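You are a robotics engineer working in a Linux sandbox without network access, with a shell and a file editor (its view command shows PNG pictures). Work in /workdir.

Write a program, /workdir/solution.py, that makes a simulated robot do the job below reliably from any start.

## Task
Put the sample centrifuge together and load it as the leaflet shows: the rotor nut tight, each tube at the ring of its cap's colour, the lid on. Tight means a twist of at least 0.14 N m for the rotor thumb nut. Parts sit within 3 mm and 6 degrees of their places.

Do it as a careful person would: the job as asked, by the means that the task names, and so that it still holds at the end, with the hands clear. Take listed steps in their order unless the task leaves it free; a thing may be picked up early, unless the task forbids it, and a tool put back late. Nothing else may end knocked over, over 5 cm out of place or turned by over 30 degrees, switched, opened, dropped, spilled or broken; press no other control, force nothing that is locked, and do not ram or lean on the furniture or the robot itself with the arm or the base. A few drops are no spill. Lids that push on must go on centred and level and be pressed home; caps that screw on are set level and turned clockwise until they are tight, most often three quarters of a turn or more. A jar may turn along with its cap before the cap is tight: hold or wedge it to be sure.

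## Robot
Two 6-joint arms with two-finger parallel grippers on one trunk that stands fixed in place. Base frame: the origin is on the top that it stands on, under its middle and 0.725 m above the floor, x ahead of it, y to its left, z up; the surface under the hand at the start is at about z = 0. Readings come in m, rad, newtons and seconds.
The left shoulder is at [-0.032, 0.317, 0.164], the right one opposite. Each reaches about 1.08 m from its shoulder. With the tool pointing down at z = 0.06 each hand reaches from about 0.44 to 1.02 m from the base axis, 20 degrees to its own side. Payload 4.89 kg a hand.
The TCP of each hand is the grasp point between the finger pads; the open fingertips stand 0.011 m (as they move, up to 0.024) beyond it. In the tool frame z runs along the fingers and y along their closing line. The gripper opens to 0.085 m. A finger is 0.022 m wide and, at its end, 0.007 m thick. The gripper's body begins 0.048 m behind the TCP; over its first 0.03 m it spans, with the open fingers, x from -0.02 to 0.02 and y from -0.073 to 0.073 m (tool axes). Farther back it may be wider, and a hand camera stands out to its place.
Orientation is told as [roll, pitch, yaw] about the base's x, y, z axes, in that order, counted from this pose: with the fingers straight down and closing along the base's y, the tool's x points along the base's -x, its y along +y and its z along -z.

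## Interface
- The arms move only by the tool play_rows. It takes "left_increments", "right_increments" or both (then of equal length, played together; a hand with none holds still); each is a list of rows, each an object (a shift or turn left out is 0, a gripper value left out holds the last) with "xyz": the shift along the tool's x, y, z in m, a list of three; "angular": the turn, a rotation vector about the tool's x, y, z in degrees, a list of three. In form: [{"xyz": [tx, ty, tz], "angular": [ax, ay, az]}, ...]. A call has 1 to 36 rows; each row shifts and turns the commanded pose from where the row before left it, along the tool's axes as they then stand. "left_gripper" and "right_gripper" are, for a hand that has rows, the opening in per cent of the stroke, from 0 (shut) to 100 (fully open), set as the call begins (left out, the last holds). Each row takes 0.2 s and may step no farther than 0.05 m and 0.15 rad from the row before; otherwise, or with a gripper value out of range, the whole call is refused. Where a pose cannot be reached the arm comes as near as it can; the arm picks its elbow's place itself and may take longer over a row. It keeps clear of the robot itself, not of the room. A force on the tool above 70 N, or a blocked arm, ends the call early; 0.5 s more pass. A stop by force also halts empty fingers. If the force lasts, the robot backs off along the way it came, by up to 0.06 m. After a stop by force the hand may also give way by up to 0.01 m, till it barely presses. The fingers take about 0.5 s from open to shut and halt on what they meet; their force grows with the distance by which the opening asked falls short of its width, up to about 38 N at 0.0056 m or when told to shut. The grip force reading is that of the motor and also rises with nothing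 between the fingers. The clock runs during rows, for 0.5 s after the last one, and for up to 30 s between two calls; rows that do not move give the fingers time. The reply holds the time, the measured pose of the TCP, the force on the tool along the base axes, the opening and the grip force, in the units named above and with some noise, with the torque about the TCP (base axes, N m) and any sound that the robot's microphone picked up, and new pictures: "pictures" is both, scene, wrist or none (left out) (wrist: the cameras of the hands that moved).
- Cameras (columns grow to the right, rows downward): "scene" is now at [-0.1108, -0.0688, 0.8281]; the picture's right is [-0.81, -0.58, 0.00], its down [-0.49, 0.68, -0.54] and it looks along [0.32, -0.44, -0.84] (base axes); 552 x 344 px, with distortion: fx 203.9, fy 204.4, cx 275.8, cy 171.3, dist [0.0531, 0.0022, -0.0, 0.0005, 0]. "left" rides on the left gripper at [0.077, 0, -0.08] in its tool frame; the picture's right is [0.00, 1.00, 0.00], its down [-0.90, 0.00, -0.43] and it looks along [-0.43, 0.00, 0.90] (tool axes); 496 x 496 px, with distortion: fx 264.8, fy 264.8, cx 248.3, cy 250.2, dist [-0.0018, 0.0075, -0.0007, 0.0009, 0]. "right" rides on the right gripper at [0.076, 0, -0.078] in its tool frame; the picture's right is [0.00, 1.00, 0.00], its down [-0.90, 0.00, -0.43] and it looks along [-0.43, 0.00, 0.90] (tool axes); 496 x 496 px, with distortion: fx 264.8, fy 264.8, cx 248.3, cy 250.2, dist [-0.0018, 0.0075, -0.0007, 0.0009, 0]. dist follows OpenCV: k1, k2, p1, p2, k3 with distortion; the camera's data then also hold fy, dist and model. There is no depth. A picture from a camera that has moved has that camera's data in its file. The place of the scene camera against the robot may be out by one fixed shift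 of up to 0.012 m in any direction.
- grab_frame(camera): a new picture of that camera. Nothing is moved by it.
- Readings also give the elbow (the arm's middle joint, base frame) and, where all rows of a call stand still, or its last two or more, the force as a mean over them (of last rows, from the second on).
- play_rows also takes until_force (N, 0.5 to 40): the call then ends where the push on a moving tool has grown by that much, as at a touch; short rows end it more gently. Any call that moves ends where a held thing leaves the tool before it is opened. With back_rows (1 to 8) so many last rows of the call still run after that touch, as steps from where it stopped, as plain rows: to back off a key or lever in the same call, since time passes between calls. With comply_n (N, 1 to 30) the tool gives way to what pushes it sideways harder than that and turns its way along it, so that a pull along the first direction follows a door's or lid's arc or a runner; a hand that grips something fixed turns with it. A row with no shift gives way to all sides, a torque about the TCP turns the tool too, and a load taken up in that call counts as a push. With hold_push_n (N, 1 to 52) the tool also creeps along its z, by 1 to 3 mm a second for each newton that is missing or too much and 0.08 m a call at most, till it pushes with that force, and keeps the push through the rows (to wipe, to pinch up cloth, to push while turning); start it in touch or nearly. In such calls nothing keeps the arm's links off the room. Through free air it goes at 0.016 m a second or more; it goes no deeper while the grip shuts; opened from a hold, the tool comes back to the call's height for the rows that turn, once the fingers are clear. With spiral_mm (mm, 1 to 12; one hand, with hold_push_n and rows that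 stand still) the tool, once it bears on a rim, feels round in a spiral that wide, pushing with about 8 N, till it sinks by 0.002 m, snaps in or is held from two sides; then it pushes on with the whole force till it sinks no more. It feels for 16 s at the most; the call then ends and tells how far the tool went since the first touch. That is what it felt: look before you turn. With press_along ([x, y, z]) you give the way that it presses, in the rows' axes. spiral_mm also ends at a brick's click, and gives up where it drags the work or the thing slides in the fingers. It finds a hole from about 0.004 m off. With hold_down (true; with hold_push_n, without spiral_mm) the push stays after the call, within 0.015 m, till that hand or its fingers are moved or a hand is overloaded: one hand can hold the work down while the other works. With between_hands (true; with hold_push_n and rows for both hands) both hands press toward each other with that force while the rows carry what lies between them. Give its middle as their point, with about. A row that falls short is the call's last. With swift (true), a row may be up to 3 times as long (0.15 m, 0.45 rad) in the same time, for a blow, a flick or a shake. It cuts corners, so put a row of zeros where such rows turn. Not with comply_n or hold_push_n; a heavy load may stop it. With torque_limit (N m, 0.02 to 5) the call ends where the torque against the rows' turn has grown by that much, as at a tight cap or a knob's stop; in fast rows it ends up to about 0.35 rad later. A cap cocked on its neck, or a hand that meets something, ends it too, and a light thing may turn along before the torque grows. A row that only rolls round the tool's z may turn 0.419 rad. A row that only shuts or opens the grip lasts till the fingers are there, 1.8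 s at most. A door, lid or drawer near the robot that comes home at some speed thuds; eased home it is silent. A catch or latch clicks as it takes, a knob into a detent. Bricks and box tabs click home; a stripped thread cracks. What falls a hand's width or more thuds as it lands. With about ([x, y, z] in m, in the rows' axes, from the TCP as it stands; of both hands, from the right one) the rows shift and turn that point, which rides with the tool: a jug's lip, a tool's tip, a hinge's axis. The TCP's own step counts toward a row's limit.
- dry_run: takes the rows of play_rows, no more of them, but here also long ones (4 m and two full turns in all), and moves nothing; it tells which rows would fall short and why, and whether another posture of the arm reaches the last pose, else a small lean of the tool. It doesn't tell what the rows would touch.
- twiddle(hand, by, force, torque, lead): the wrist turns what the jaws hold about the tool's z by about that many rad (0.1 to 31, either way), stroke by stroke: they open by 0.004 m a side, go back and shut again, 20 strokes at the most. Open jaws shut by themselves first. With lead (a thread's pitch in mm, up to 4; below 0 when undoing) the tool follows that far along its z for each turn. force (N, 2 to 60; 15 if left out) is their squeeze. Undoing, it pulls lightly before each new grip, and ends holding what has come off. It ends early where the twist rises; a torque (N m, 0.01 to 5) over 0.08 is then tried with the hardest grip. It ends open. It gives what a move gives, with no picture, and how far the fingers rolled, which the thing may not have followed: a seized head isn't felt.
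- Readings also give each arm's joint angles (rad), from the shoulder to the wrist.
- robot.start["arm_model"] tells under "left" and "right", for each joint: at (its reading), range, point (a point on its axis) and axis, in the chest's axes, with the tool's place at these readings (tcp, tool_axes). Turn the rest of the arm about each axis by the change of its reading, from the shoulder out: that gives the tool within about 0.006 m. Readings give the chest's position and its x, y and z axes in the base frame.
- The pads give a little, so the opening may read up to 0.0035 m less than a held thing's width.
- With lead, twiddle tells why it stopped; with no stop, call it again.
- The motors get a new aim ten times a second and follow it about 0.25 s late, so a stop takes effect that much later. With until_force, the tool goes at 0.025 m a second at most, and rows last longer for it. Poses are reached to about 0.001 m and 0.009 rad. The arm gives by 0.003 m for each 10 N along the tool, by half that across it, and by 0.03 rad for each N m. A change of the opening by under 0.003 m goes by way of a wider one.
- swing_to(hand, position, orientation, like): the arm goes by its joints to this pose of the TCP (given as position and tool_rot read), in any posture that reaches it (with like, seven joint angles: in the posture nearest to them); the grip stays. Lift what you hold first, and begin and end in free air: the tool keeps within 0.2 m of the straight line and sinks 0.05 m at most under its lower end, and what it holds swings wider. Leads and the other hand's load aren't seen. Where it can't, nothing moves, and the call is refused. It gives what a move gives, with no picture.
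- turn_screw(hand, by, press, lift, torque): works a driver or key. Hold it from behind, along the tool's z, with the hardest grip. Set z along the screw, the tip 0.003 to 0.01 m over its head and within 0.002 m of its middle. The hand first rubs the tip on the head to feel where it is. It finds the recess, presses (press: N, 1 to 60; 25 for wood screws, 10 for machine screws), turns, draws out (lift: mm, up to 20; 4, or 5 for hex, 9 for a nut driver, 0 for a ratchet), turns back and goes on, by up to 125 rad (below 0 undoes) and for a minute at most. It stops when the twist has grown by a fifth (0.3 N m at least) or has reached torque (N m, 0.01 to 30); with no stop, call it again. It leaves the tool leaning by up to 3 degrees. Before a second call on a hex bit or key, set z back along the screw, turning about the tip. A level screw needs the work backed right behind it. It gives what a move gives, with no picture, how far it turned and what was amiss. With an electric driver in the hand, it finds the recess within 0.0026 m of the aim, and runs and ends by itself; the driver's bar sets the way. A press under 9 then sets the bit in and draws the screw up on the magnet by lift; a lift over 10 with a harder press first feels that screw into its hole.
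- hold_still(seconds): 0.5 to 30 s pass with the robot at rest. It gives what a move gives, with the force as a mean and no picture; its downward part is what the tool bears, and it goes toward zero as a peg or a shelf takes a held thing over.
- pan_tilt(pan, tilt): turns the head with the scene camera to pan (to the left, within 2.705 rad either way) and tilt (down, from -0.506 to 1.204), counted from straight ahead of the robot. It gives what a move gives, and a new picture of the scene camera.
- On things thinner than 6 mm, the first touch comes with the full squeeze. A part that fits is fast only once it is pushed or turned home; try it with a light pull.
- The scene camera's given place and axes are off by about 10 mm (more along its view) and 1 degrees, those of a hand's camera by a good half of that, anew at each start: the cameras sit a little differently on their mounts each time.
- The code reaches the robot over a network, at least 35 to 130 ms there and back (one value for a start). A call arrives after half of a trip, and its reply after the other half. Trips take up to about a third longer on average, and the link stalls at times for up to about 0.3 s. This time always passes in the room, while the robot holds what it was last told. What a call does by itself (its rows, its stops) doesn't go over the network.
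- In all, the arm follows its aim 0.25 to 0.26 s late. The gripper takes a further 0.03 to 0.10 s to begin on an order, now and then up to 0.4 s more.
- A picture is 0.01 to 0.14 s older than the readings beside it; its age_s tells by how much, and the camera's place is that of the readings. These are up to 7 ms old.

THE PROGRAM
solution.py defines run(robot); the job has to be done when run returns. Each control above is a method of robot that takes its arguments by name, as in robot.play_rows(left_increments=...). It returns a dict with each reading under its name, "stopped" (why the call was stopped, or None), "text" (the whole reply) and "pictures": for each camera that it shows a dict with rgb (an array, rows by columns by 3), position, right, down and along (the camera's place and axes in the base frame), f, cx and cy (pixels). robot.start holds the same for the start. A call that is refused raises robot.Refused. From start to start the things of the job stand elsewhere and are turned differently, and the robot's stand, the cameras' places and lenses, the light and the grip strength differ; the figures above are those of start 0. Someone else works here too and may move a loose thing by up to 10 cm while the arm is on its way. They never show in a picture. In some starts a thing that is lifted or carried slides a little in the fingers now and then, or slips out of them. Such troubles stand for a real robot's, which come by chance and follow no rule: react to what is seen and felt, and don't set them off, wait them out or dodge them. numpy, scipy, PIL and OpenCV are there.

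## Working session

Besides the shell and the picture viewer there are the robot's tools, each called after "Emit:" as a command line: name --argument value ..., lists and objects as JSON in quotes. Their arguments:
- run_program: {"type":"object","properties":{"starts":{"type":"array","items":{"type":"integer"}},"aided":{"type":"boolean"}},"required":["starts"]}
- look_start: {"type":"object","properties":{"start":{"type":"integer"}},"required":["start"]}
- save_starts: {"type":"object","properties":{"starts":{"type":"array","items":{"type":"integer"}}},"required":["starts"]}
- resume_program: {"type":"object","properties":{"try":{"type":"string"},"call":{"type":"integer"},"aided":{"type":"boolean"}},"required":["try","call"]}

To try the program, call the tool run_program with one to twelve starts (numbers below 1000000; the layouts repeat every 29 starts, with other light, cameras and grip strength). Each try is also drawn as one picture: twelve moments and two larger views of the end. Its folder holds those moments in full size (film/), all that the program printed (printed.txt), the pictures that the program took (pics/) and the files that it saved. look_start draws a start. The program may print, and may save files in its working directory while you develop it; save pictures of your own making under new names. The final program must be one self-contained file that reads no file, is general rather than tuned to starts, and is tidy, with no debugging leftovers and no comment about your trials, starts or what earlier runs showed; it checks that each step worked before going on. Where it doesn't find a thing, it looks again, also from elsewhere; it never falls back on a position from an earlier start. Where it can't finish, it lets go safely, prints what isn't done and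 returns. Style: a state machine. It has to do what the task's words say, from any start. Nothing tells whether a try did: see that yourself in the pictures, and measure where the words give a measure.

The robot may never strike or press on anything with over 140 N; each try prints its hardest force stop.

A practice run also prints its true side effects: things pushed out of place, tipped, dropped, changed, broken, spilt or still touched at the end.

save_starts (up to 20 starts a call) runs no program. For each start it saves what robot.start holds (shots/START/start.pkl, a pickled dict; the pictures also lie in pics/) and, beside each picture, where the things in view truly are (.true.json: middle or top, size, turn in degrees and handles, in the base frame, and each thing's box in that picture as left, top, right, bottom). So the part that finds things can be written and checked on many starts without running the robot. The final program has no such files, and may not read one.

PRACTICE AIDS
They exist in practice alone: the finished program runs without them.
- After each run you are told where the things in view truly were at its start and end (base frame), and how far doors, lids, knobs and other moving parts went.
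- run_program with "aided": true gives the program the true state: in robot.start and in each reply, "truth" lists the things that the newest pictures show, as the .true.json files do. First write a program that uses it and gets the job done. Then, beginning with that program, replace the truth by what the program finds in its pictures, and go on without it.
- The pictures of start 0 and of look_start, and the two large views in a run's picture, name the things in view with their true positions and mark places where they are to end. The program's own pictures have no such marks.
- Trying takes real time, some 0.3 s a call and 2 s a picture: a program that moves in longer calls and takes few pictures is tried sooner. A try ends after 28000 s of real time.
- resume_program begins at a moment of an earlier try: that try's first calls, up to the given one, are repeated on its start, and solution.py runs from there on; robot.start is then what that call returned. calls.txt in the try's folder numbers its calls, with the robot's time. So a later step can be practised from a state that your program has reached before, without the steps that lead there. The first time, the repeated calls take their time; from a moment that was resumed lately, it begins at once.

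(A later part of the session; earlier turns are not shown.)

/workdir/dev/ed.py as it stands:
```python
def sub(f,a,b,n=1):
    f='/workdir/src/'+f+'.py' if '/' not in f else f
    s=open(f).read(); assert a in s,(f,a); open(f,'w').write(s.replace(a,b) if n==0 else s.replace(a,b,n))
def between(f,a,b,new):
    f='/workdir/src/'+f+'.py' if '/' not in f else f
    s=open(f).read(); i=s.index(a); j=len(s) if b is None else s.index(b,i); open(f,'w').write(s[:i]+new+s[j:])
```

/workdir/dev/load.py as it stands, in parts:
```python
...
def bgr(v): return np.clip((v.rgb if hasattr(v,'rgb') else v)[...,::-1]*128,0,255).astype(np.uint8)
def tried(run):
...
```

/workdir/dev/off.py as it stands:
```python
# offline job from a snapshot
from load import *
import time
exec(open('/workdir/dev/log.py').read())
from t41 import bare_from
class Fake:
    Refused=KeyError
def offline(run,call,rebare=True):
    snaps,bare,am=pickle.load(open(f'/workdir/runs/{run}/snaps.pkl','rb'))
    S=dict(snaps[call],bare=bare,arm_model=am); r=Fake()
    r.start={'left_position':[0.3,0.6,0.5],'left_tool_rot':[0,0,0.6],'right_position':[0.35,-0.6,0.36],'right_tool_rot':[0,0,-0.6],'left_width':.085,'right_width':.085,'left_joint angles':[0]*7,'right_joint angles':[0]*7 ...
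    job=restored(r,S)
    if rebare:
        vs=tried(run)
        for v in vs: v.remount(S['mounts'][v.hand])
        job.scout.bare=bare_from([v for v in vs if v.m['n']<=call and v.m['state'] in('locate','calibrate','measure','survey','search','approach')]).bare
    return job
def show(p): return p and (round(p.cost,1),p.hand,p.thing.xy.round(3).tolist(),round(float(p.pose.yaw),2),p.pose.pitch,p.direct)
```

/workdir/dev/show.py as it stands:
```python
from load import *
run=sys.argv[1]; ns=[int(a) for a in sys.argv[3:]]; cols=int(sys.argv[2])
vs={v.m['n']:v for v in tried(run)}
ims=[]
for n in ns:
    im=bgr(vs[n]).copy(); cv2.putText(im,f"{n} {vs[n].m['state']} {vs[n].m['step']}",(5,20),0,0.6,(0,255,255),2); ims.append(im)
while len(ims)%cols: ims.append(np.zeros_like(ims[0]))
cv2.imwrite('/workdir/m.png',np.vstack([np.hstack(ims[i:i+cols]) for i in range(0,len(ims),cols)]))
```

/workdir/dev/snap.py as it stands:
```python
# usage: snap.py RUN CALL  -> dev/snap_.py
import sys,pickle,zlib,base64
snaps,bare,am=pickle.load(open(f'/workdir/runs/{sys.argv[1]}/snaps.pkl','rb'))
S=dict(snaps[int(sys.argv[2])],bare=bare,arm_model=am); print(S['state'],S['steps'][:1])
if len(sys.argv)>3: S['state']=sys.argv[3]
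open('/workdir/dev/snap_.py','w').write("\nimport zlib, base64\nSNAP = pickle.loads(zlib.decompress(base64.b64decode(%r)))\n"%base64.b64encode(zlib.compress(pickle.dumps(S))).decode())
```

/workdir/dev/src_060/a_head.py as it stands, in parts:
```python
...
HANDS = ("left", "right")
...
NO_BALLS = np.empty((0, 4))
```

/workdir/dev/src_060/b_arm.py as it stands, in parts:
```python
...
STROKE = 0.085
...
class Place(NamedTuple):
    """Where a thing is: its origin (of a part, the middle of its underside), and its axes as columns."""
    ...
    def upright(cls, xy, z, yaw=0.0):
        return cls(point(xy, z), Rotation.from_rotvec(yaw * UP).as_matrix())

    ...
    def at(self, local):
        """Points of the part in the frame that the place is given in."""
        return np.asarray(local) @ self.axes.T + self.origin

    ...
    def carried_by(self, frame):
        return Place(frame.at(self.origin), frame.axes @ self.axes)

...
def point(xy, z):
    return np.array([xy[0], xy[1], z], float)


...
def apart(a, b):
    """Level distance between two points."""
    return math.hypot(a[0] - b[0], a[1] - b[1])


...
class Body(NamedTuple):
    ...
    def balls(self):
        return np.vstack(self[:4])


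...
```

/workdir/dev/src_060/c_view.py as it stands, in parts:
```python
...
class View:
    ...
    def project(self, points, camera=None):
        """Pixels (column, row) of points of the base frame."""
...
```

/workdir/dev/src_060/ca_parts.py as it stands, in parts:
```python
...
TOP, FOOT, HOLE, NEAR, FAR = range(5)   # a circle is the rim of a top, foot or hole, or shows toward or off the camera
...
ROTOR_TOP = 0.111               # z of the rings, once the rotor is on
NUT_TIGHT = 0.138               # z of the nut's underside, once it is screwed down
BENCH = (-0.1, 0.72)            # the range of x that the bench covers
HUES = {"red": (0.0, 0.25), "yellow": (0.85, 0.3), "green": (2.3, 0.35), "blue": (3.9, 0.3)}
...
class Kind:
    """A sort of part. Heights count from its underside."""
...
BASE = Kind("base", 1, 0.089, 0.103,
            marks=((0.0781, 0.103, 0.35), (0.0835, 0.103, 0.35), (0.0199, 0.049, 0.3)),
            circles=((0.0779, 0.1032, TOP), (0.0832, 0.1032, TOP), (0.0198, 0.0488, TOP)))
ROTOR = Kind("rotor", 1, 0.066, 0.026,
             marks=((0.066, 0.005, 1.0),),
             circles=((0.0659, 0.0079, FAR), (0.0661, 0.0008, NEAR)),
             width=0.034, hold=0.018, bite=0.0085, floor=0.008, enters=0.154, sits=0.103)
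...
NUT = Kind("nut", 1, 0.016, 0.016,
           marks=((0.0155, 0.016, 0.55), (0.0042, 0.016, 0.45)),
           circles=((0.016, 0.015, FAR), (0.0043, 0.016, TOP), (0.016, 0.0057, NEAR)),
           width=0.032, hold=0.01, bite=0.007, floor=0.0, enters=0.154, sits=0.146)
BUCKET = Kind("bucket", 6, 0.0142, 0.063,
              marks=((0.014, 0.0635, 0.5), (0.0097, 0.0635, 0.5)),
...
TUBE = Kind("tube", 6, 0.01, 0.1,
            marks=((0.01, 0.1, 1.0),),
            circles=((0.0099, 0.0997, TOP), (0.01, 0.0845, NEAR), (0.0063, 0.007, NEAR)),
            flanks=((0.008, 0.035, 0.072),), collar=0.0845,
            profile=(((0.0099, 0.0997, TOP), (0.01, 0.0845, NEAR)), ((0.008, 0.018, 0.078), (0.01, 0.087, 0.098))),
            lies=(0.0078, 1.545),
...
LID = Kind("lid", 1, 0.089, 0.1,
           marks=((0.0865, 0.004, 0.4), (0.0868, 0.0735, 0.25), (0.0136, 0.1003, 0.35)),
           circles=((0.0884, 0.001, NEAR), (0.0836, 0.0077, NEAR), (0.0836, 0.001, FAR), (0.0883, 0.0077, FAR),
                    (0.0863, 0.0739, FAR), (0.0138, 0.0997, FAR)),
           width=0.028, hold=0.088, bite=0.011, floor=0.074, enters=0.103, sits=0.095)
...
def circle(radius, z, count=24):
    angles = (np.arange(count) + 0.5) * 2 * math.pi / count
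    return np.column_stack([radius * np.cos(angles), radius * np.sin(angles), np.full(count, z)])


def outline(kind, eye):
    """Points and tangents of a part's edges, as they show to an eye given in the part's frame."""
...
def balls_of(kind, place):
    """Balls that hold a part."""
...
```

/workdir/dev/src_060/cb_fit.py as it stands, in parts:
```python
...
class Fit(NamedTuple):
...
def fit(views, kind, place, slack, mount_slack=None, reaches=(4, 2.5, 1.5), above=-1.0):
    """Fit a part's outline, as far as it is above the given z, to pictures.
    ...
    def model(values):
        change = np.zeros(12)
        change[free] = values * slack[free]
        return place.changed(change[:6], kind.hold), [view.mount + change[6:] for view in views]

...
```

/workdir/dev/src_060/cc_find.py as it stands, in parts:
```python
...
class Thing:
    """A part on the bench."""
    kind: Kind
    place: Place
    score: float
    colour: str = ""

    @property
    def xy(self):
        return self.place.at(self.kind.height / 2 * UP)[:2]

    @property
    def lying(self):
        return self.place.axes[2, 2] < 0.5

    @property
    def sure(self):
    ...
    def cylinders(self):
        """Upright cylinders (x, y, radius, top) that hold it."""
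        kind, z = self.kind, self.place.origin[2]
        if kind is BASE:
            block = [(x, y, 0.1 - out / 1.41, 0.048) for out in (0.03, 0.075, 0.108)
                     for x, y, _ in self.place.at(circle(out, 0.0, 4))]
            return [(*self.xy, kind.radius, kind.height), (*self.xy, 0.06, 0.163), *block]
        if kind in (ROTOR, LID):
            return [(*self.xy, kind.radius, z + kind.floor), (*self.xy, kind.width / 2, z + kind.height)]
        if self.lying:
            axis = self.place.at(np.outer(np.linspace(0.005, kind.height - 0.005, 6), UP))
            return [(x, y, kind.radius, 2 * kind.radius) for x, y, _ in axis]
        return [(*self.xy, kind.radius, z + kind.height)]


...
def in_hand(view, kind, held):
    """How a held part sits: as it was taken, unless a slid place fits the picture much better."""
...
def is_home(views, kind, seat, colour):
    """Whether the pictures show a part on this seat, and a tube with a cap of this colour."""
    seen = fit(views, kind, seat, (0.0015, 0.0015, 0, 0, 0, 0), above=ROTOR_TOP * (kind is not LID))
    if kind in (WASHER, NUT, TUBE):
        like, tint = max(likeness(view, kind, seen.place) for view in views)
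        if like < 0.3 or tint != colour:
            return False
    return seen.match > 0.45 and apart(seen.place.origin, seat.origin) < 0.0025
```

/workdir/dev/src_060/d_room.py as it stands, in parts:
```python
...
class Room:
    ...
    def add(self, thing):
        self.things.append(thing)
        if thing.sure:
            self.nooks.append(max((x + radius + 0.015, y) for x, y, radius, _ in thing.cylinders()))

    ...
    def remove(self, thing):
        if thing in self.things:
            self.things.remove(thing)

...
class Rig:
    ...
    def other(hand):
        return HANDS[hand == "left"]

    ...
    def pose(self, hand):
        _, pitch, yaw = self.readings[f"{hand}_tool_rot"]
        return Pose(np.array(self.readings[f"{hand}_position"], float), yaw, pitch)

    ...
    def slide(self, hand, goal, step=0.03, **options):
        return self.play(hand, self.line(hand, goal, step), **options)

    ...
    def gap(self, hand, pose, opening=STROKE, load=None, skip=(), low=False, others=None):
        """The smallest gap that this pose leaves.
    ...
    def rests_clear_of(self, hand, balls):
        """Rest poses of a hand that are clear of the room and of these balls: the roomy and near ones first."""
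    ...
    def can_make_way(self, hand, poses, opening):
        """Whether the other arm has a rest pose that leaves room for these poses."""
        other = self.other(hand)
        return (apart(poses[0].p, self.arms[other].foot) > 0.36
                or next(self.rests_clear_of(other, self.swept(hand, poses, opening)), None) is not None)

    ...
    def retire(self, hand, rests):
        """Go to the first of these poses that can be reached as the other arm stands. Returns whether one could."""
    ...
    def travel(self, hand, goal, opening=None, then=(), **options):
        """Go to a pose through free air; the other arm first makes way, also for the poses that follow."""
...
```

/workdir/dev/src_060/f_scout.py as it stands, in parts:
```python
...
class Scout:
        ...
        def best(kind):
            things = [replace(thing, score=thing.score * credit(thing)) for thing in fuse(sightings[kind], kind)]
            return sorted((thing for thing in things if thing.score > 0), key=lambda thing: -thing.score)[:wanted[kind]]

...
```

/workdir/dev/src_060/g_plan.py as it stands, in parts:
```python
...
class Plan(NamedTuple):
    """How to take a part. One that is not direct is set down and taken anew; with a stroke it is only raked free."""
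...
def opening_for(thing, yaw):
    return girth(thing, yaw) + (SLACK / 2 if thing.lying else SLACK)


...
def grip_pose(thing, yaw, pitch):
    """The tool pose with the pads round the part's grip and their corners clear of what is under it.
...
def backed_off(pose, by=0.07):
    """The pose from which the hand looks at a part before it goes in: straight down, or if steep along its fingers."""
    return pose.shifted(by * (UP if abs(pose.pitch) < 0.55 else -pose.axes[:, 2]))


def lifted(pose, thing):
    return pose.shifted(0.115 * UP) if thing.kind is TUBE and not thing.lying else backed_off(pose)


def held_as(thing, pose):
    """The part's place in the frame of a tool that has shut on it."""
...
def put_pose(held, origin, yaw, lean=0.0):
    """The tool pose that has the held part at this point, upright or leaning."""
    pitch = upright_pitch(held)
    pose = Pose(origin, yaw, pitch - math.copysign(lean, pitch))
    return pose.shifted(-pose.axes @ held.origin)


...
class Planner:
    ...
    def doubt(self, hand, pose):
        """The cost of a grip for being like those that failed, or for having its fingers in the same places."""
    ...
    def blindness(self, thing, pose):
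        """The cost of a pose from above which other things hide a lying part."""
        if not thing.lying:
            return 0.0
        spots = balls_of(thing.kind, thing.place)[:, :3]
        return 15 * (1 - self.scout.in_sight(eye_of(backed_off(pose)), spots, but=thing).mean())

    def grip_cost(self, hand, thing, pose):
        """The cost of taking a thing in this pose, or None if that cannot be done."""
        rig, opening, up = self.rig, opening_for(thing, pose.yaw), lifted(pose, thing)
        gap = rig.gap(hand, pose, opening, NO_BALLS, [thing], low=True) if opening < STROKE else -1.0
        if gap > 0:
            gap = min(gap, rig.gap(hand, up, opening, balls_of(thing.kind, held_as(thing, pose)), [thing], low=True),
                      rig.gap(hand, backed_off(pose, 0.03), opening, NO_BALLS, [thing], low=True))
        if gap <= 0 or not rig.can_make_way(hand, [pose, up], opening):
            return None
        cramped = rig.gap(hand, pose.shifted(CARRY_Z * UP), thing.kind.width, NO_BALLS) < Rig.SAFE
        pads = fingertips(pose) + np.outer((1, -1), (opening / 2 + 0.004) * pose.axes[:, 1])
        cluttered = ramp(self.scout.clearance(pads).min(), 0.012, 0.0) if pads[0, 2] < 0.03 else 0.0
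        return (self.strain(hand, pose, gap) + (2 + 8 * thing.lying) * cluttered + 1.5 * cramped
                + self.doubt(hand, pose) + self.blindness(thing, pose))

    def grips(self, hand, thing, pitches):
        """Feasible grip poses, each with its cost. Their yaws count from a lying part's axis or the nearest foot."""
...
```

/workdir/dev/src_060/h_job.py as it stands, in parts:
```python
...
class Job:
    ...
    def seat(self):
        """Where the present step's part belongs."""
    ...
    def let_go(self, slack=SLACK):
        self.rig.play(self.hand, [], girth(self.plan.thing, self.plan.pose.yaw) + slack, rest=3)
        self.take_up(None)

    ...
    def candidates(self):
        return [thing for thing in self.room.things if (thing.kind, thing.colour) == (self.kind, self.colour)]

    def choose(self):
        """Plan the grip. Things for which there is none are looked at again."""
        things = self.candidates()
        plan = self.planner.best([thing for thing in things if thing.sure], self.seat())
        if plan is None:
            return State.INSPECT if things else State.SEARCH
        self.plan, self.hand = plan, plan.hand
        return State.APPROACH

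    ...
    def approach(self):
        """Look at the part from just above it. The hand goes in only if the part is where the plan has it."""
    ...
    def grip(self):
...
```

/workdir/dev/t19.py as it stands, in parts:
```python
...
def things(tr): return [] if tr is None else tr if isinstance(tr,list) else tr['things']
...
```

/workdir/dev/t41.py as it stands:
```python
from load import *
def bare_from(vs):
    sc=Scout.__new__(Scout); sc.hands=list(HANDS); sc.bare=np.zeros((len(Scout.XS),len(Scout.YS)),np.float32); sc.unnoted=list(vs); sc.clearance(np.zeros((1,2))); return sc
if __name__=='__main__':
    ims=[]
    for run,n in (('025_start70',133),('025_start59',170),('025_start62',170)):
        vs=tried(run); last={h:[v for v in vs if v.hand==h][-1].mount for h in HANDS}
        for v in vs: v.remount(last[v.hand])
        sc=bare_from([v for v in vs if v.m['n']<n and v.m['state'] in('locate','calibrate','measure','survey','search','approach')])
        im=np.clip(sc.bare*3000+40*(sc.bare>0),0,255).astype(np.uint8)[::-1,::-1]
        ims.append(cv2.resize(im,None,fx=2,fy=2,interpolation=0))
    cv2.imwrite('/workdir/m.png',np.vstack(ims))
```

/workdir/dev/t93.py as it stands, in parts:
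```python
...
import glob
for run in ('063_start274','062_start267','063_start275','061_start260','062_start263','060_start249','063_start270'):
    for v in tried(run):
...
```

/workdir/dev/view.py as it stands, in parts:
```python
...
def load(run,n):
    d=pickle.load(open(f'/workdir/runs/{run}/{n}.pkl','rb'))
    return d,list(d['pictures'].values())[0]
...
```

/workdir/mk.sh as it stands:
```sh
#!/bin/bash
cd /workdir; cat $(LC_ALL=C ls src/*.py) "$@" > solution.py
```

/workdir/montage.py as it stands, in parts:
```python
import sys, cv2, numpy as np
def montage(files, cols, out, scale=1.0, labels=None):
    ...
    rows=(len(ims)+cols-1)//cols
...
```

View /workdir/m.png

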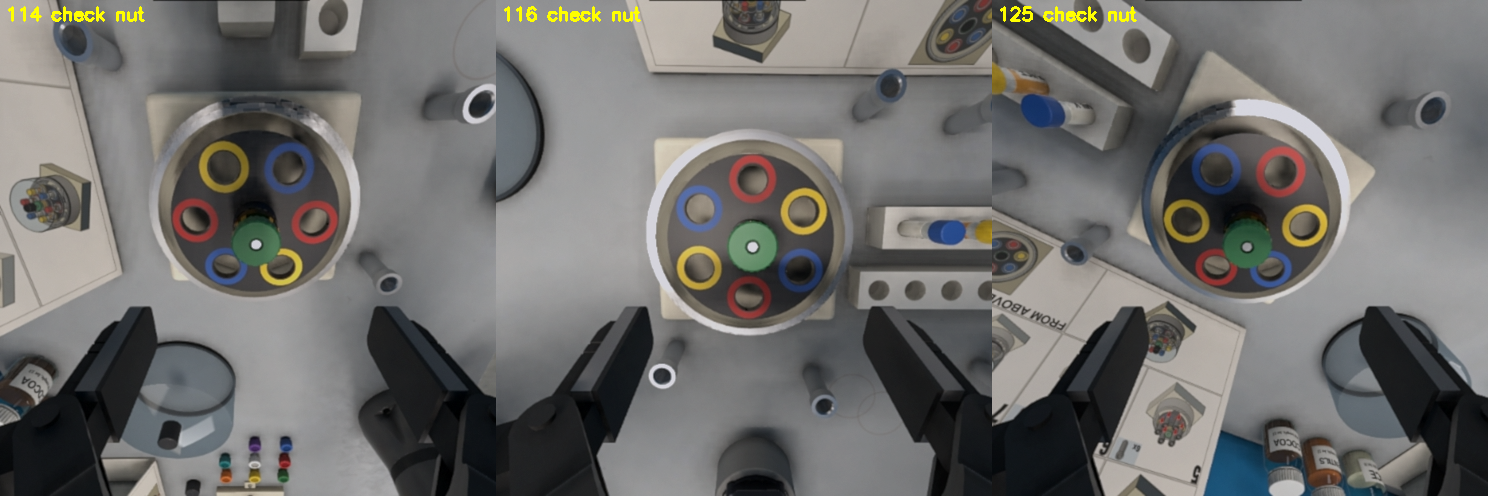

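```bash
cd /workdir/dev; cat > t94.py <<'EOF'
from load import *
import glob
A=[];B=[]
for run in sorted(glob.glob('/workdir/runs/06[0-3]*')):
    vs=[v for v in tried(run.split('/')[-1]) if v.m['state']=='check' and v.m['step']=='nut']
    for v,L in ((vs[0],A),(vs[1],B)):
        L.append((v,fit([v],ROTOR,Place(*v.m['rotor']),(0.002,0.002,0,0,0,0.03)).place.origin))
for r in (0.003,0.0032,0.0034,0.0036,0.0043):
  for z in (0.0155,0.016,0.0165):
    K=replace(NUT,circles=(NUT.circles[0],(r,z,TOP),NUT.circles[2]))
    m=lambda L:np.array([fit([v],K,Place.upright(o,0.138),(0.0015,0.0015,0,0,0,0)).match for v,o in L])
    a,b=m(A),m(B); print(r,z,'loose',np.sort(a)[[0,14,-2,-1]].round(2),'tight',np.sort(b)[[0,1,2,14]].round(2))
EOF
python3 t94.py; python3 show.py 063_start273 2 288 273; sed -n '/^def outline/,$p' ../src/ca_parts.py
```

```text
0.003 0.0155 loose [0.19 0.33 0.5  0.55] tight [0.76 0.78 0.79 0.9 ]
0.003 0.016 loose [0.19 0.32 0.57 0.57] tight [0.76 0.76 0.79 0.88]
0.003 0.0165 loose [0.19 0.32 0.57 0.6 ] tight [0.69 0.76 0.78 0.86]
0.0032 0.0155 loose [0.17 0.33 0.5  0.57] tight [0.74 0.76 0.76 0.88]
0.0032 0.016 loose [0.14 0.31 0.52 0.57] tight [0.69 0.71 0.74 0.88]
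0.0032 0.0165 loose [0.19 0.31 0.5  0.57] tight [0.67 0.67 0.74 0.83]
0.0034 0.0155 loose [0.19 0.32 0.48 0.57] tight [0.62 0.67 0.67 0.8 ]
0.0034 0.016 loose [0.19 0.31 0.5  0.57] tight [0.62 0.62 0.67 0.79]
0.0034 0.0165 loose [0.19 0.32 0.5  0.55] tight [0.62 0.63 0.64 0.76]
0.0036 0.0155 loose [0.19 0.32 0.5  0.51] tight [0.48 0.55 0.55 0.67]
0.0036 0.016 loose [0.21 0.36 0.5  0.51] tight [0.55 0.55 0.55 0.67]
0.0036 0.0165 loose [0.21 0.37 0.5  0.55] tight [0.54 0.57 0.59 0.69]
0.0043 0.0155 loose [0.21 0.37 0.71 0.82] tight [0.41 0.46 0.46 0.64]
0.0043 0.016 loose [0.19 0.39 0.68 0.84] tight [0.44 0.46 0.46 0.67]
0.0043 0.0165 loose [0.19 0.41 0.68 0.76] tight [0.49 0.5  0.54 0.71]
def outline(kind, eye):
    """Points and tangents of a part's edges, as they show to an eye given in the part's frame."""
    points, tangents = [], []
    off_axis = math.hypot(eye[0], eye[1])
    circles, flanks = kind.circles, kind.flanks
    if kind.profile and eye[2] - kind.height < 0.45 * off_axis:
        circles, flanks = kind.profile
    for radius, z, side in circles:
        outward = circle(1.0, 0.0, 60 if radius > 0.05 else 28 if radius > 0.005 else 16)
        rim = radius * outward + z * UP
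        facing = ((eye - rim) * outward).sum(1) / np.linalg.norm(eye - rim, axis=1)
        from_above = np.full(len(rim), eye[2] - z > 0.2 * off_axis)
        shown = {TOP: from_above | (facing > 0.1), FOOT: (z - eye[2] > 0.2 * off_axis) | (facing > 0.1),
                 HOLE: from_above, NEAR: facing > 0.1, FAR: facing < 0.0}[side]
        points.append(rim[shown])
        tangents.append(np.cross(UP, outward[shown]))
    for (radius, low, high), side in itertools.product(flanks if off_axis > 0.02 else (), (1, -1)):
        foot = radius * heading(bearing(eye) + side * math.acos(radius / off_axis))
        points.append(foot + np.outer(np.linspace(low, high, 2 + int((high - low) / 0.0053)), UP))
        tangents += [UP] * len(points[-1])
    if kind is ROTOR:
        points += [middle + circle(0.018, 0.0) for middle in ring_middles()]
        tangents += [np.cross(UP, circle(1.0, 0.0))] * len(RING_ANGLES)
    if kind is BASE:
        for quarter, (tang, length) in enumerate([(0.0086, 0.003), (0.0055, 0.0062)] * 2):
            out, along = heading(quarter * math.pi / 2), heading((quarter + 1) * math.pi / 2)
            points += [tang * out + step * along + 0.127 * UP for step in np.linspace(-length, length, 8)]
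            points += [0.095 * out + side * step * along + 0.047 * UP
                       for step in np.linspace(0.068, 0.086, 5) for side in (1, -1)]
            tangents += [along] * 18
    points, tangents = np.vstack(points), np.vstack(tangents)
    if kind.collar and eye[2] > kind.height:
        at_collar = points + (eye - points) * (kind.collar - points[:, 2:]) / (eye[2] - points[:, 2:])
        shown = (points[:, 2] >= kind.collar) | (np.hypot(at_collar[:, 0], at_collar[:, 1]) > kind.radius)
        return points[shown], tangents[shown]
    return points, tangents


def lying_place(kind, xy, yaw):
    """The place of a part that lies with its middle at this point and its top toward this bearing."""
    z, lean = kind.lies
    axes = Rotation.from_euler("ZY", [yaw, lean]).as_matrix()
    return Place(point(np.subtract(xy[:2], kind.height / 2 * axes[:2, 2]), z), axes)


def reversed_place(kind, place):
    return lying_place(kind, place.at(kind.height / 2 * UP), bearing(-place.axes[:, 2]))


def at_rest(kind, place):
    """The nearest place in which a part stands or lies on the bench."""
    if place.axes[2, 2] < 0.5:
        return lying_place(kind, place.at(kind.height / 2 * UP), bearing(place.axes[:, 2]))
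    return Place.upright(place.origin, kind.stands, place.yaw)


def balls_of(kind, place):
    """Balls that hold a part."""
    size = min(kind.radius + 0.002, 0.022)
    rim = circle(max(kind.radius - size, 0.0), 0.0, 12 if kind.radius > size else 1)
    end = min(size, kind.height / 2) if kind.radius > size else 0.4 * min(size, kind.height)
    levels = np.linspace(end, kind.height - end, math.ceil(kind.height / (1.5 * size)))
    middles = place.at(np.vstack([rim + level * UP for level in levels]))
    return np.column_stack([middles, np.full(len(middles), size)])Traceback (most recent call last):
  File "/workdir/dev/show.py", line 6, in <module>
    im=bgr(vs[n]).copy(); cv2.putText(im,f"{n} {vs[n].m['state']} {vs[n].m['step']}",(5,20),0,0.6,(0,255,255),2); ims.append(im)
           ~~^^^
KeyError: 273
```

View /workdir/m.png

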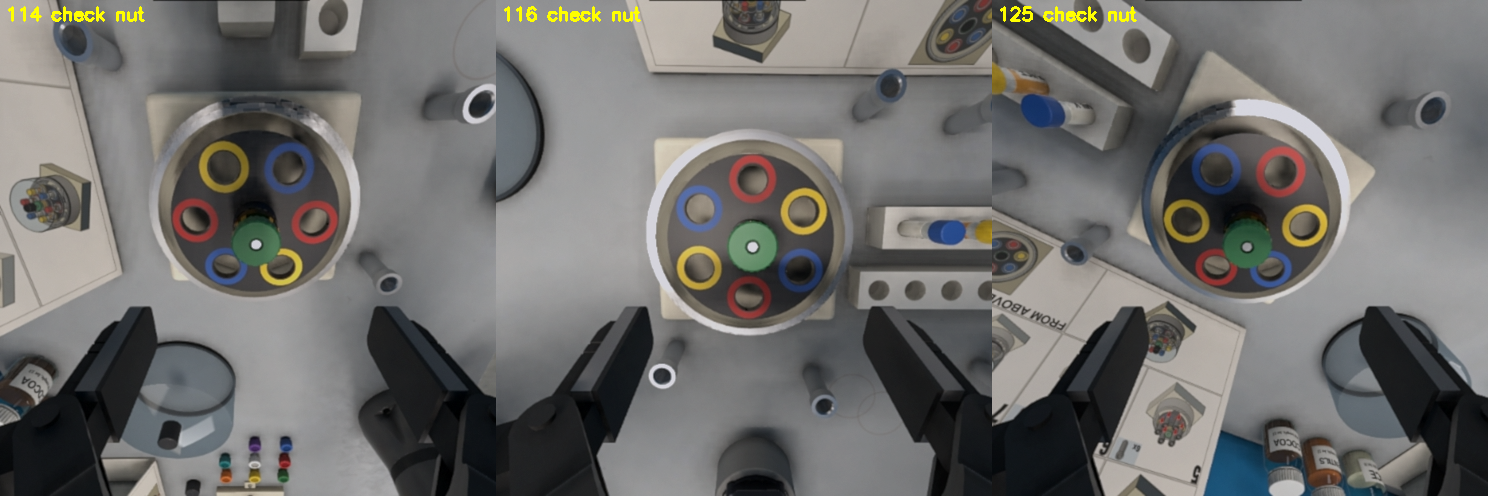

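```bash
cd /workdir/dev; cat > e61.py <<'EOF'
from ed import *
sub('ca_parts',"NUT_TIGHT = 0.138               # z of the nut's underside, once it is screwed down\n","")
sub('ca_parts','BUCKET = Kind("bucket"','''TIGHT_NUT = replace(NUT, sits=0.138,        # screwed down, with the spindle's end flush in its hole
                    circles=((0.016, 0.015, FAR), (0.003, 0.0155, TOP), (0.016, 0.0057, NEAR)))
BUCKET = Kind("bucket"''')
sub('h_job','NUT_TIGHT','TIGHT_NUT.sits',0)
sub('cc_find','''    seen = fit(views, kind, seat, (0.0015, 0.0015, 0, 0, 0, 0), above=ROTOR_TOP * (kind is not LID))
''','''    shape, least = (TIGHT_NUT, 0.55) if kind is NUT and seat.origin[2] < TIGHT_NUT.sits + 0.001 else (kind, 0.45)
    seen = fit(views, shape, seat, (0.0015, 0.0015, 0, 0, 0, 0), above=ROTOR_TOP * (kind is not LID))
''')
sub('cc_find','return seen.match > 0.45 and apart','return seen.match > least and apart')
EOF
python3 e61.py; grep -n "NUT_TIGHT" ../src/*.py *.py | cut -c1-80 | head; cat > t95.py <<'EOF'
from load import *
ims=[]
import re
for run,kind in (('063_start273',TUBE),('061_start257',TUBE),('061_start258',BUCKET),('061_start260',BUCKET)):
    vs=[v for v in tried(run) if v.m['state']=='carry' and v.m['step'].startswith(kind.name)]
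    v,r=min(((v,in_hand(v,kind,Place(*v.m['held']))) for v in vs),key=lambda x:x[1].match)
    pl=r.place.carried_by(Place(*v.tool)); im=cv2.resize(bgr(v),None,fx=3,fy=3,interpolation=cv2.INTER_CUBIC)
    for p in v.project(pl.at(outline(kind,(v.eye-pl.origin)@pl.axes)[0])): cv2.circle(im,(int(3*p[0]+1),int(3*p[1]+1)),1,(0,255,0),-1)
    im=im[560:1220,570:920].copy(); cv2.putText(im,f"{run[9:]} {r.match:.2f}",(5,20),0,0.6,(0,255,255),2); ims.append(im)
cv2.imwrite('/workdir/m.png',np.hstack(ims))
EOF
python3 t95.py
```

```text
e52.py:67:sub('h_job', '''            heights = [kind.sits] if kind is not NUT e
e52.py:70:                heights = [NUT_TIGHT] if self.tight else np.linspace(N
e61.py:2:sub('ca_parts',"NUT_TIGHT = 0.138               # z of the nut's unders
e61.py:6:sub('h_job','NUT_TIGHT','TIGHT_NUT.sits',0)
t21.py:12:            if not held and min(abs(z-a) for a in (kind.stands,kind.si
t21.py:16:            pl=Place.upright(t['centre'],z if held else min((kind.stan
t63.py:5:    seen=fit([v],NUT,Place.upright(r.origin,NUT_TIGHT),(0.0015,0.0015,0
```

View /workdir/m.png

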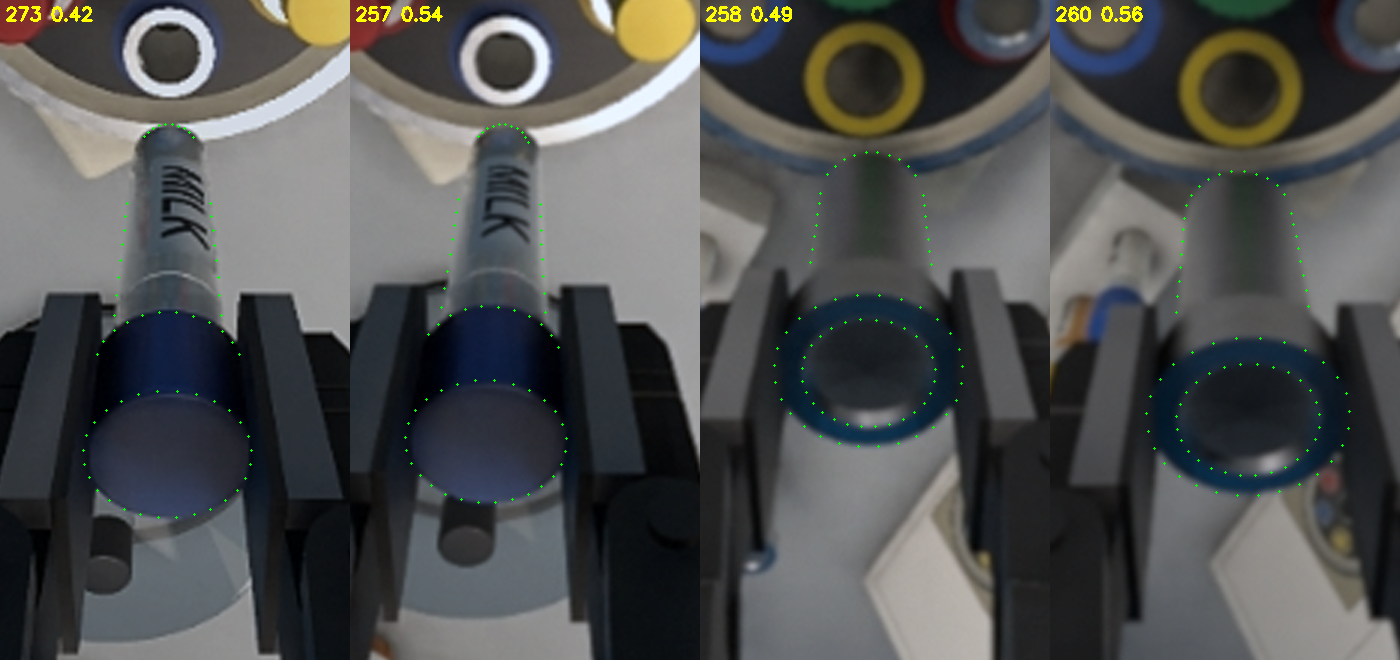

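```bash
cd /workdir/dev; cat > t96.py <<'EOF'
from off import *
import glob,sys
rows=[]
for f in sorted(glob.glob('/workdir/runs/06[0-3]*/snaps.pkl')):
    snaps=pickle.load(open(f,'rb'))[0]; S=next(snaps[k] for k in sorted(snaps) if snaps[k]['state']=='approach'); b=S['base'][1][0]
    for t in S['things']:
        if t[0]=='bucket' and t[2]>0.85: p=t[1][0]; rows.append((np.abs(p-b)[:2].max(),np.hypot(*p[:2]),min(apart(p,(0.06,s*0.42)) for s in (1,-1)),b[0],b[1]))
rows=np.array(rows); print([np.sort(rows[:,i])[:6].round(3) for i in range(3)]); print(sorted(set(map(tuple,rows[:,3:].round(2).tolist()))))
EOF
python3 t96.py; cat > t97.py <<'EOF'
from off import *
import sys
fine=int(sys.argv[1])
if fine:
    c0=Thing.cylinders
    def cyl(s):
        r=c0(s)
        return [r[0],(*s.xy,0.066,0.123),(*s.xy,0.02,0.163),*r[2:]] if s.kind is BASE else r
    Thing.cylinders=cyl
for run,xs,ys in (('062_start264',np.arange(0.04,0.17,0.02),np.arange(-0.14,0.15,0.02)),('061_start262',np.arange(0.1,0.25,0.02),np.arange(-0.6,-0.27,0.02))):
    snaps=pickle.load(open(f'/workdir/runs/{run}/snaps.pkl','rb'))[0]; k=max(k for k in snaps if snaps[k]['state']=='approach' and snaps[k]['steps'][0][0]=='bucket')
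    job=offline(run,k,False); room=job.room; room.things=[t for t in room.things if t.kind is not BUCKET]
    print(run,room.base.xy.round(2),'\n    ',' '.join('%3d'%round(100*y) for y in ys))
    for x in xs:
        out=[]
        for y in ys:
            t=Thing(BUCKET,Place.upright((x,y),0.0),1.0)
            if np.abs(t.xy-room.base.xy).max()<0.125 or math.hypot(x,y)<0.075 or apart(t.xy,(0.06,-0.42))<0.105: out.append('  .'); continue
            room.things.append(t); p=job.planner.best([t],job.seat()); room.remove(t); out.append('%3d'%p.cost if p else 'XXX')
        print('%.2f'%x,' '.join(out),flush=True)
EOF
(OMP_NUM_THREADS=1 python3 t97.py 0 > o0 & OMP_NUM_THREADS=1 python3 t97.py 1 > o1; wait); cat o0 o1
```

```text
[array([0.131, 0.131, 0.132, 0.132, 0.133, 0.133]), array([0.078, 0.089, 0.091, 0.114, 0.126, 0.128]), array([0.116, 0.121, 0.131, 0.133, 0.141, 0.143])]
[(0.23, 0.01), (0.28, -0.04), (0.28, 0.01), (0.33, -0.54), (0.33, -0.44), (0.33, -0.34), (0.33, -0.14), (0.33, -0.04), (0.33, 0.01)]
062_start264 [0.23 0.01] 
     -14 -12 -10  -8  -6  -4  -2   0   2   4   6   8  10  12  14
0.04   4   5   8   9   .   .   .   .   .   .   .   8   4   1   1
0.06   4   4   5   6   8   .   .   .   .   .  10   6   2   1   1
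0.08   3   4   4   5   6   9  17 XXX  19   8   6   2   1   1   1
0.10   3   3   3   3   4   6  13  15  18   8   6   2   1   1   1
0.12   2   2   .   .   .   .   .   .   .   .   .   .   .   .   1
0.14   1   1   .   .   .   .   .   .   .   .   .   .   .   .   1
0.16   1   1   .   .   .   .   .   .   .   .   .   .   .   .   1
061_start262 [ 0.33 -0.44] 
     -60 -58 -56 -54 -52 -50 -48 -46 -44 -42 -40 -38 -36 -34 -32 -30 -28
0.10   7   7   8  20 XXX   .   .   .   .   .   .   .   .   . XXX   8   6
0.12   6   6   6   8  24   .   .   .   .   .   .   .   .   .  10   6   5
0.14   5   6   5   7   8  17   .   .   .   .   .   .   .  17   8   6   5
0.16   4   4   4   6   8   9  12 XXX   .   .   . XXX  10   8   6   5   4
0.18   4   4   4   5   6   7  10  21 XXX XXX XXX  10   7   6   5   4   3
0.20   3   3   3   4   5   9  22 XXX XXX XXX  18   7   6   5   3   3   3
0.22   3   3   .   .   .   .   .   .   .   .   .   .   .   .   .   3   1
0.24   1   1   .   .   .   .   .   .   .   .   .   .   .   .   .   1   1
062_start264 [0.23 0.01] 
     -14 -12 -10  -8  -6  -4  -2   0   2   4   6   8  10  12  14
0.04   3   4   6   7   .   .   .   .   .   .   .   7   4   1   0
0.06   3   3   4   6   9   .   .   .   .   .   8   6   1   0   0
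0.08   2   3   3   6   6   7  16 XXX  17   7   6   2   1   0   0
0.10   1   1   2   2   3   5  12  12  10   4   2   1   0   0   0
0.12   1   1   .   .   .   .   .   .   .   .   .   .   .   .   0
0.14   0   0   .   .   .   .   .   .   .   .   .   .   .   .   0
0.16   0   0   .   .   .   .   .   .   .   .   .   .   .   .   0
061_start262 [ 0.33 -0.44] 
     -60 -58 -56 -54 -52 -50 -48 -46 -44 -42 -40 -38 -36 -34 -32 -30 -28
0.10   6   6   7  20 XXX   .   .   .   .   .   .   .   .   . XXX   7   5
0.12   5   5   5   7  23   .   .   .   .   .   .   .   .   .   9   6   4
0.14   6   4   4   6   8  16   .   .   .   .   .   .   .  16   7   6   3
0.16   3   3   3   6   7   8  11 XXX   .   .   . XXX  10   7   6   4   3
0.18   3   3   3   3   6   5   9  20 XXX XXX  22   9   6   6   4   4   1
0.20   1   1   2   3   4   9  21  14  20  21  14   6   4   4   2   1   1
0.22   1   1   .   .   .   .   .   .   .   .   .   .   .   .   .   1   0
0.24   0   0   .   .   .   .   .   .   .   .   .   .   .   .   .   0   0
```

```bash
cd /workdir/dev; cat > e62.py <<'EOF'
from ed import *
sub('cc_find','''    colour: str = ""

''','''    colour: str = ""
    laden: bool = False         # of the centrifuge: whether tubes may stand in it

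''')
sub('cc_find','''            return [(*self.xy, kind.radius, kind.height), (*self.xy, 0.06, 0.163), *block]''',
'''            crown = [(*self.xy, 0.06, 0.163 if self.laden else 0.125), (*self.xy, 0.025, 0.163)]
            return [(*self.xy, kind.radius, kind.height), *crown, *block]''')
sub('h_job','''        things = self.candidates()
        plan = self''','''        self.room.base.laden = self.kind in (TUBE, LID)
        things = self.candidates()
        plan = self''')
EOF
python3 e62.py; cat > t98.py <<'EOF'
from off import *
import sys
for run,xy in (('061_start262',(0.18,-0.44)),('061_start262',(0.18,-0.42)),('062_start264',(0.08,0.0))):
    snaps=pickle.load(open(f'/workdir/runs/{run}/snaps.pkl','rb'))[0]; k=max(k for k in snaps if snaps[k]['state']=='approach' and snaps[k]['steps'][0][0]=='bucket')
    job=offline(run,k,False); room,rig=job.room,job.rig; room.things=[t for t in room.things if t.kind is not BUCKET]
    t=Thing(BUCKET,Place.upright(xy,0.0),1.0); room.things.append(t)
    for op in (0.048,0.038):
        res=[]
        for h,yaw,pitch in itertools.product(HANDS,np.radians(np.arange(-180,180,5)),np.arange(-1.1,1.1,0.05)):
            p=grip_pose(t,yaw,pitch); g=rig.gap(h,p,op,NO_BALLS,[t],low=True)
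            if g>-0.01: res.append((round(g,4),h,round(float(yaw),2),round(float(pitch),2),round(rig.gap(h,lifted(p,t),op,balls_of(BUCKET,held_as(t,p)),[t],low=True),4),g>0 and rig.can_make_way(h,[p],op)))
        print(xy,op,sorted(res,key=lambda r:-min(r[0],r[4]))[:4])
EOF
python3 t98.py
```

```text
(0.18, -0.44) 0.048 [(-0.003, 'right', -0.61, 0.65, 0.0115, False), (-0.003, 'right', -0.52, 0.65, 0.0081, False), (-0.0038, 'right', 0.44, 0.5, 0.0152, False), (-0.0038, 'right', 0.44, 0.55, 0.0171, False)]
(0.18, -0.44) 0.038 [(-0.002, 'right', 0.44, 0.5, 0.0186, False), (-0.0027, 'right', 0.44, 0.55, 0.0171, False), (-0.003, 'right', -0.61, 0.65, 0.0115, False), (-0.003, 'right', -0.52, 0.65, 0.0081, False)]
(0.18, -0.42) 0.048 [(0.0003, 'right', 0.35, 0.55, 0.0165, True), (-0.0007, 'right', 0.35, 0.6, 0.0133, False), (-0.0012, 'right', 0.44, 0.55, 0.0176, False), (-0.0012, 'right', 0.44, 0.6, 0.0145, False)]
(0.18, -0.42) 0.038 [(0.0003, 'right', 0.35, 0.55, 0.0165, True), (-0.0, 'right', 0.44, 0.55, 0.0176, False), (-0.0001, 'right', 0.44, 0.6, 0.0145, False), (-0.0007, 'right', 0.35, 0.6, 0.0133, False)]
(0.08, 0.0) 0.048 [(0.0009, 'left', 2.53, -0.35, 0.0003, True), (0.0009, 'right', 2.53, -0.35, 0.0003, True), (-0.0007, 'left', 2.53, -0.4, 0.0003, False), (-0.0007, 'right', 2.53, -0.4, 0.0003, False)]
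(0.08, 0.0) 0.038 [(0.0012, 'left', 2.53, -0.35, 0.0019, True), (0.0012, 'right', 2.53, -0.35, 0.0019, True), (0.0007, 'left', -2.44, -0.35, 0.0001, True), (0.0007, 'left', 2.44, -0.4, 0.0001, True)]
```

```bash
cd /workdir/dev; cat > e63.py <<'EOF'
from ed import *
between('g_plan','    def grip_cost(self','        cramped =','''    def grip_cost(self, hand, thing, pose):
        """The cost of taking a thing in this pose, or None if that cannot be done.

        The hand goes in by touch, so for a standing part it may at worst use up the margins of its model.
        """
        rig, opening, up = self.rig, opening_for(thing, pose.yaw), lifted(pose, thing)
        gap, least = rig.gap(hand, pose, opening, NO_BALLS, [thing], low=True), 0.0 if thing.lying else -0.005
        if gap <= least or opening >= STROKE:
            return None
        above = rig.gap(hand, up, opening, balls_of(thing.kind, held_as(thing, pose)), [thing], low=True)
        gap = min(gap, above, rig.gap(hand, backed_off(pose, 0.03), opening, NO_BALLS, [thing], low=True))
        if above <= 0 or gap <= least or not rig.can_make_way(hand, [pose, up], opening):
            return None
''')
sub('g_plan','''                + self.doubt(hand, pose) + self.blindness(thing, pose))''','''                + (gap < 0) * (15 - 2000 * gap) + self.doubt(hand, pose) + self.blindness(thing, pose))''')
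EOF
python3 e63.py; python3 t97.py 0; grep -n '^APPROACH \[bucket [1-4]' ../runs/061_start262/log.txt ../runs/062_start264/log.txt
```

```text
062_start264 [0.23 0.01] 
     -14 -12 -10  -8  -6  -4  -2   0   2   4   6   8  10  12  14
0.04   3   4   6   7   .   .   .   .   .   .   .   7   4   1   0
0.06   3   3   4   6   9   .   .   .   .   .   8   6   2   0   0
0.08   2   3   3   6   6   7  16  46  16   7   6   2   1   0   0
0.10   2   2   2   2   3   5  13  14  10   4   2   1   1   0   0
0.12   1   2   .   .   .   .   .   .   .   .   .   .   .   .   0
0.14   0   1   .   .   .   .   .   .   .   .   .   .   .   .   0
0.16   0   1   .   .   .   .   .   .   .   .   .   .   .   .   0
061_start262 [ 0.33 -0.44] 
     -60 -58 -56 -54 -52 -50 -48 -46 -44 -42 -40 -38 -36 -34 -32 -30 -28
0.10   6   6   7  20 XXX   .   .   .   .   .   .   .   .   .  41   7   5
0.12   5   5   5   7  23   .   .   .   .   .   .   .   .   .   9   6   4
0.14   6   4   4   6   8  16   .   .   .   .   .   .   .  16   7   6   3
0.16   3   3   3   6   7   8  11  47   .   .   .  42  10   7   6   4   3
0.18   3   3   3   3   6   5   9  20  47  44  22   9   6   6   4   4   2
0.20   2   2   2   3   4   9  21  16  20  21  12   6   4   4   2   2   2
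0.22   2   2   .   .   .   .   .   .   .   .   .   .   .   .   .   2   0
0.24   0   0   .   .   .   .   .   .   .   .   .   .   .   .   .   0   0
../runs/061_start262/log.txt:146:APPROACH [bucket 1] #125 t=459 cpu=52
../runs/061_start262/log.txt:170:APPROACH [bucket 2] #141 t=495 cpu=53
../runs/061_start262/log.txt:193:APPROACH [bucket 3] #156 t=526 cpu=54
../runs/061_start262/log.txt:217:APPROACH [bucket 4] #172 t=559 cpu=55
../runs/062_start264/log.txt:156:APPROACH [bucket 1] #131 t=480 cpu=53
../runs/062_start264/log.txt:178:APPROACH [bucket 2] #146 t=513 cpu=56
../runs/062_start264/log.txt:202:APPROACH [bucket 3] #163 t=552 cpu=60
../runs/062_start264/log.txt:225:APPROACH [bucket 4] #178 t=590 cpu=62
```

```bash
cd /workdir; cat > dev/pocket.py <<'EOF'


def hook(job, say):
    # practice only: buckets are stood in tight pockets, then the job has to load them
    CASES = CASES_HERE
    job.steps = [s for s in job.steps if s.kind is BUCKET and s.ring < len(CASES)]
    rig, room, scout = job.rig, job.room, job.scout
    for t in room.things:
        if t.kind is BUCKET: t.colour = 'x'
    done = set(); choose0 = job.choose
    def choose():
        if job.steps[0] not in done:
            done.add(job.steps[0]); xy = CASES[job.steps[0].ring]
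            g = Thing(BUCKET, Place.upright(xy, 0.0), 1.0); room.things.append(g); want = job.planner.best([g], job.seat()); room.remove(g)
            print('pocket', xy, round(want.cost), want.hand, round(want.pose.yaw, 2), want.pose.pitch)
            c, t, p = min(((c, t, p) for t in room.things if t.kind is BUCKET and t.sure for c, p in job.planner.grips(want.hand, t, [want.pose.pitch])), key=lambda o: o[0])
            t.colour = ''; job.plan, job.hand = Plan(c, want.hand, t, p, False), want.hand
            job.approach(); job.grip()
            pose = put_pose(job.held, point(xy, 0.0), want.pose.yaw)
            rig.travel(job.hand, backed_off(pose), then=[pose])
            r = rig.slide(job.hand, pose, 0.003, until_force=4, rest=1); print('put', r['stopped'], np.round(rig.pose(job.hand).p - pose.p, 4))
            job.let_go(); rig.slide(job.hand, backed_off(rig.pose(job.hand)), 0.01); room.add(g)
            rig.retire(job.hand, rig.rests_clear_of(job.hand, rig.balls(rig.other(job.hand))))
        return choose0()
    job.choose = choose
EOF
echo "CASES_HERE = [(0.2, -0.44), (0.195, -0.41), (0.18, -0.42), (0.18, -0.44), (0.168, -0.462)]" > dev/cases2_.py
python3 dev/snap.py 061_start262 125 choose; ./mk.sh dev/log.py dev/snap_.py dev/pocket.py dev/cases2_.py; awk 'length>120{print FILENAME": "FNR}' src/*.py
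```

```text
approach [('bucket', 0)]
```

Emit:
resume_program --try "061_start262" --call 125

```text
start 262: the program ran to its end; ended at 698 s after 113 calls; force stops 0; side effects: none; picture: runs/064_start262/film.png
truly, at the start (base frame, m): rotor middle [0.16, -0.209, 0.013], turned 88.0 degrees; clamp washer middle [0.179, -0.346, 0.005], turned 96.0 degrees; steel bucket middle [0.359, -0.851, 0.032], turned 49.0 degrees; red capped tube middle [0.356, -0.705, 0.056], turned -105.0 degrees; steel bucket middle [0.143, -0.533, 0.032], turned -82.0 degrees; blue capped tube middle [0.387, -0.586, 0.056], turned -105.0 degrees; yellow capped tube middle [0.377, -0.625, 0.056], turned -105.0 degrees; steel bucket middle [0.466, -0.689, 0.032], turned -84.0 degrees; red capped tube middle [0.335, -0.784, 0.056], turned -105.0 degrees; steel bucket middle [0.485, -0.583, 0.032], turned 53.0 degrees; blue capped tube middle [0.366, -0.665, 0.056], turned -105.0 degrees; steel bucket middle [0.486, -0.801, 0.032], turned -141.0 degrees; yellow capped tube middle [0.346, -0.744, 0.056], turned -105.0 degrees; dome lid middle [0.438, -0.203, 0.05], turned -89.0 degrees; rotor thumb nut middle [0.284, -0.085, 0.008], turned -1.0 degrees; purple filter middle [0.325, 0.048, 0.009], turned -90.0 degrees
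truly, at the end (base frame, m): rotor middle [0.33, -0.44, 0.116], turned 90.0 degrees; clamp washer middle [0.331, -0.44, 0.134], turned -130.0 degrees; steel bucket middle [0.307, -0.4, 0.09], turned -168.0 degrees; red capped tube middle [0.356, -0.705, 0.056], turned -105.0 degrees; steel bucket middle [0.143, -0.533, 0.032], turned -82.0 degrees; blue capped tube middle [0.387, -0.586, 0.056], turned -105.0 degrees; steel bucket middle [0.307, -0.482, 0.09], turned -64.0 degrees; yellow capped tube middle [0.377, -0.625, 0.056], turned -105.0 degrees; steel bucket middle [0.284, -0.44, 0.09], turned -35.0 degrees; red capped tube middle [0.335, -0.784, 0.056], turned -105.0 degrees; steel bucket middle [0.378, -0.44, 0.09], turned 90.0 degrees; blue capped tube middle [0.366, -0.665, 0.056], turned -105.0 degrees; steel bucket middle [0.354, -0.481, 0.09], turned -65.0 degrees; yellow capped tube middle [0.346, -0.744, 0.056], turned -105.0 degrees; dome lid middle [0.438, -0.203, 0.05], turned -89.0 degrees; rotor thumb nut middle [0.33, -0.44, 0.146], turned -130.0 degrees
pocket (0.2, -0.44) 23 right 0.38 0.35
choose: the right arm would fall short
pocket (0.195, -0.41) 20 right 0.34 0.44
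put None [-0.0003 -0.0019  0.0011]
pocket (0.18, -0.42) 44 right 0.52 0.52
choose: the right arm would fall short
pocket (0.18, -0.44) 47 right 0.36 0.52
choose: the right arm would fall short
pocket (0.168, -0.462) 19 right -0.37 0.6
put None [0.0021 0.0006 0.0008]
Done: the centrifuge is loaded and shut.
calls 113 time 698.3 pics 17 cpu 14 MB 204
```

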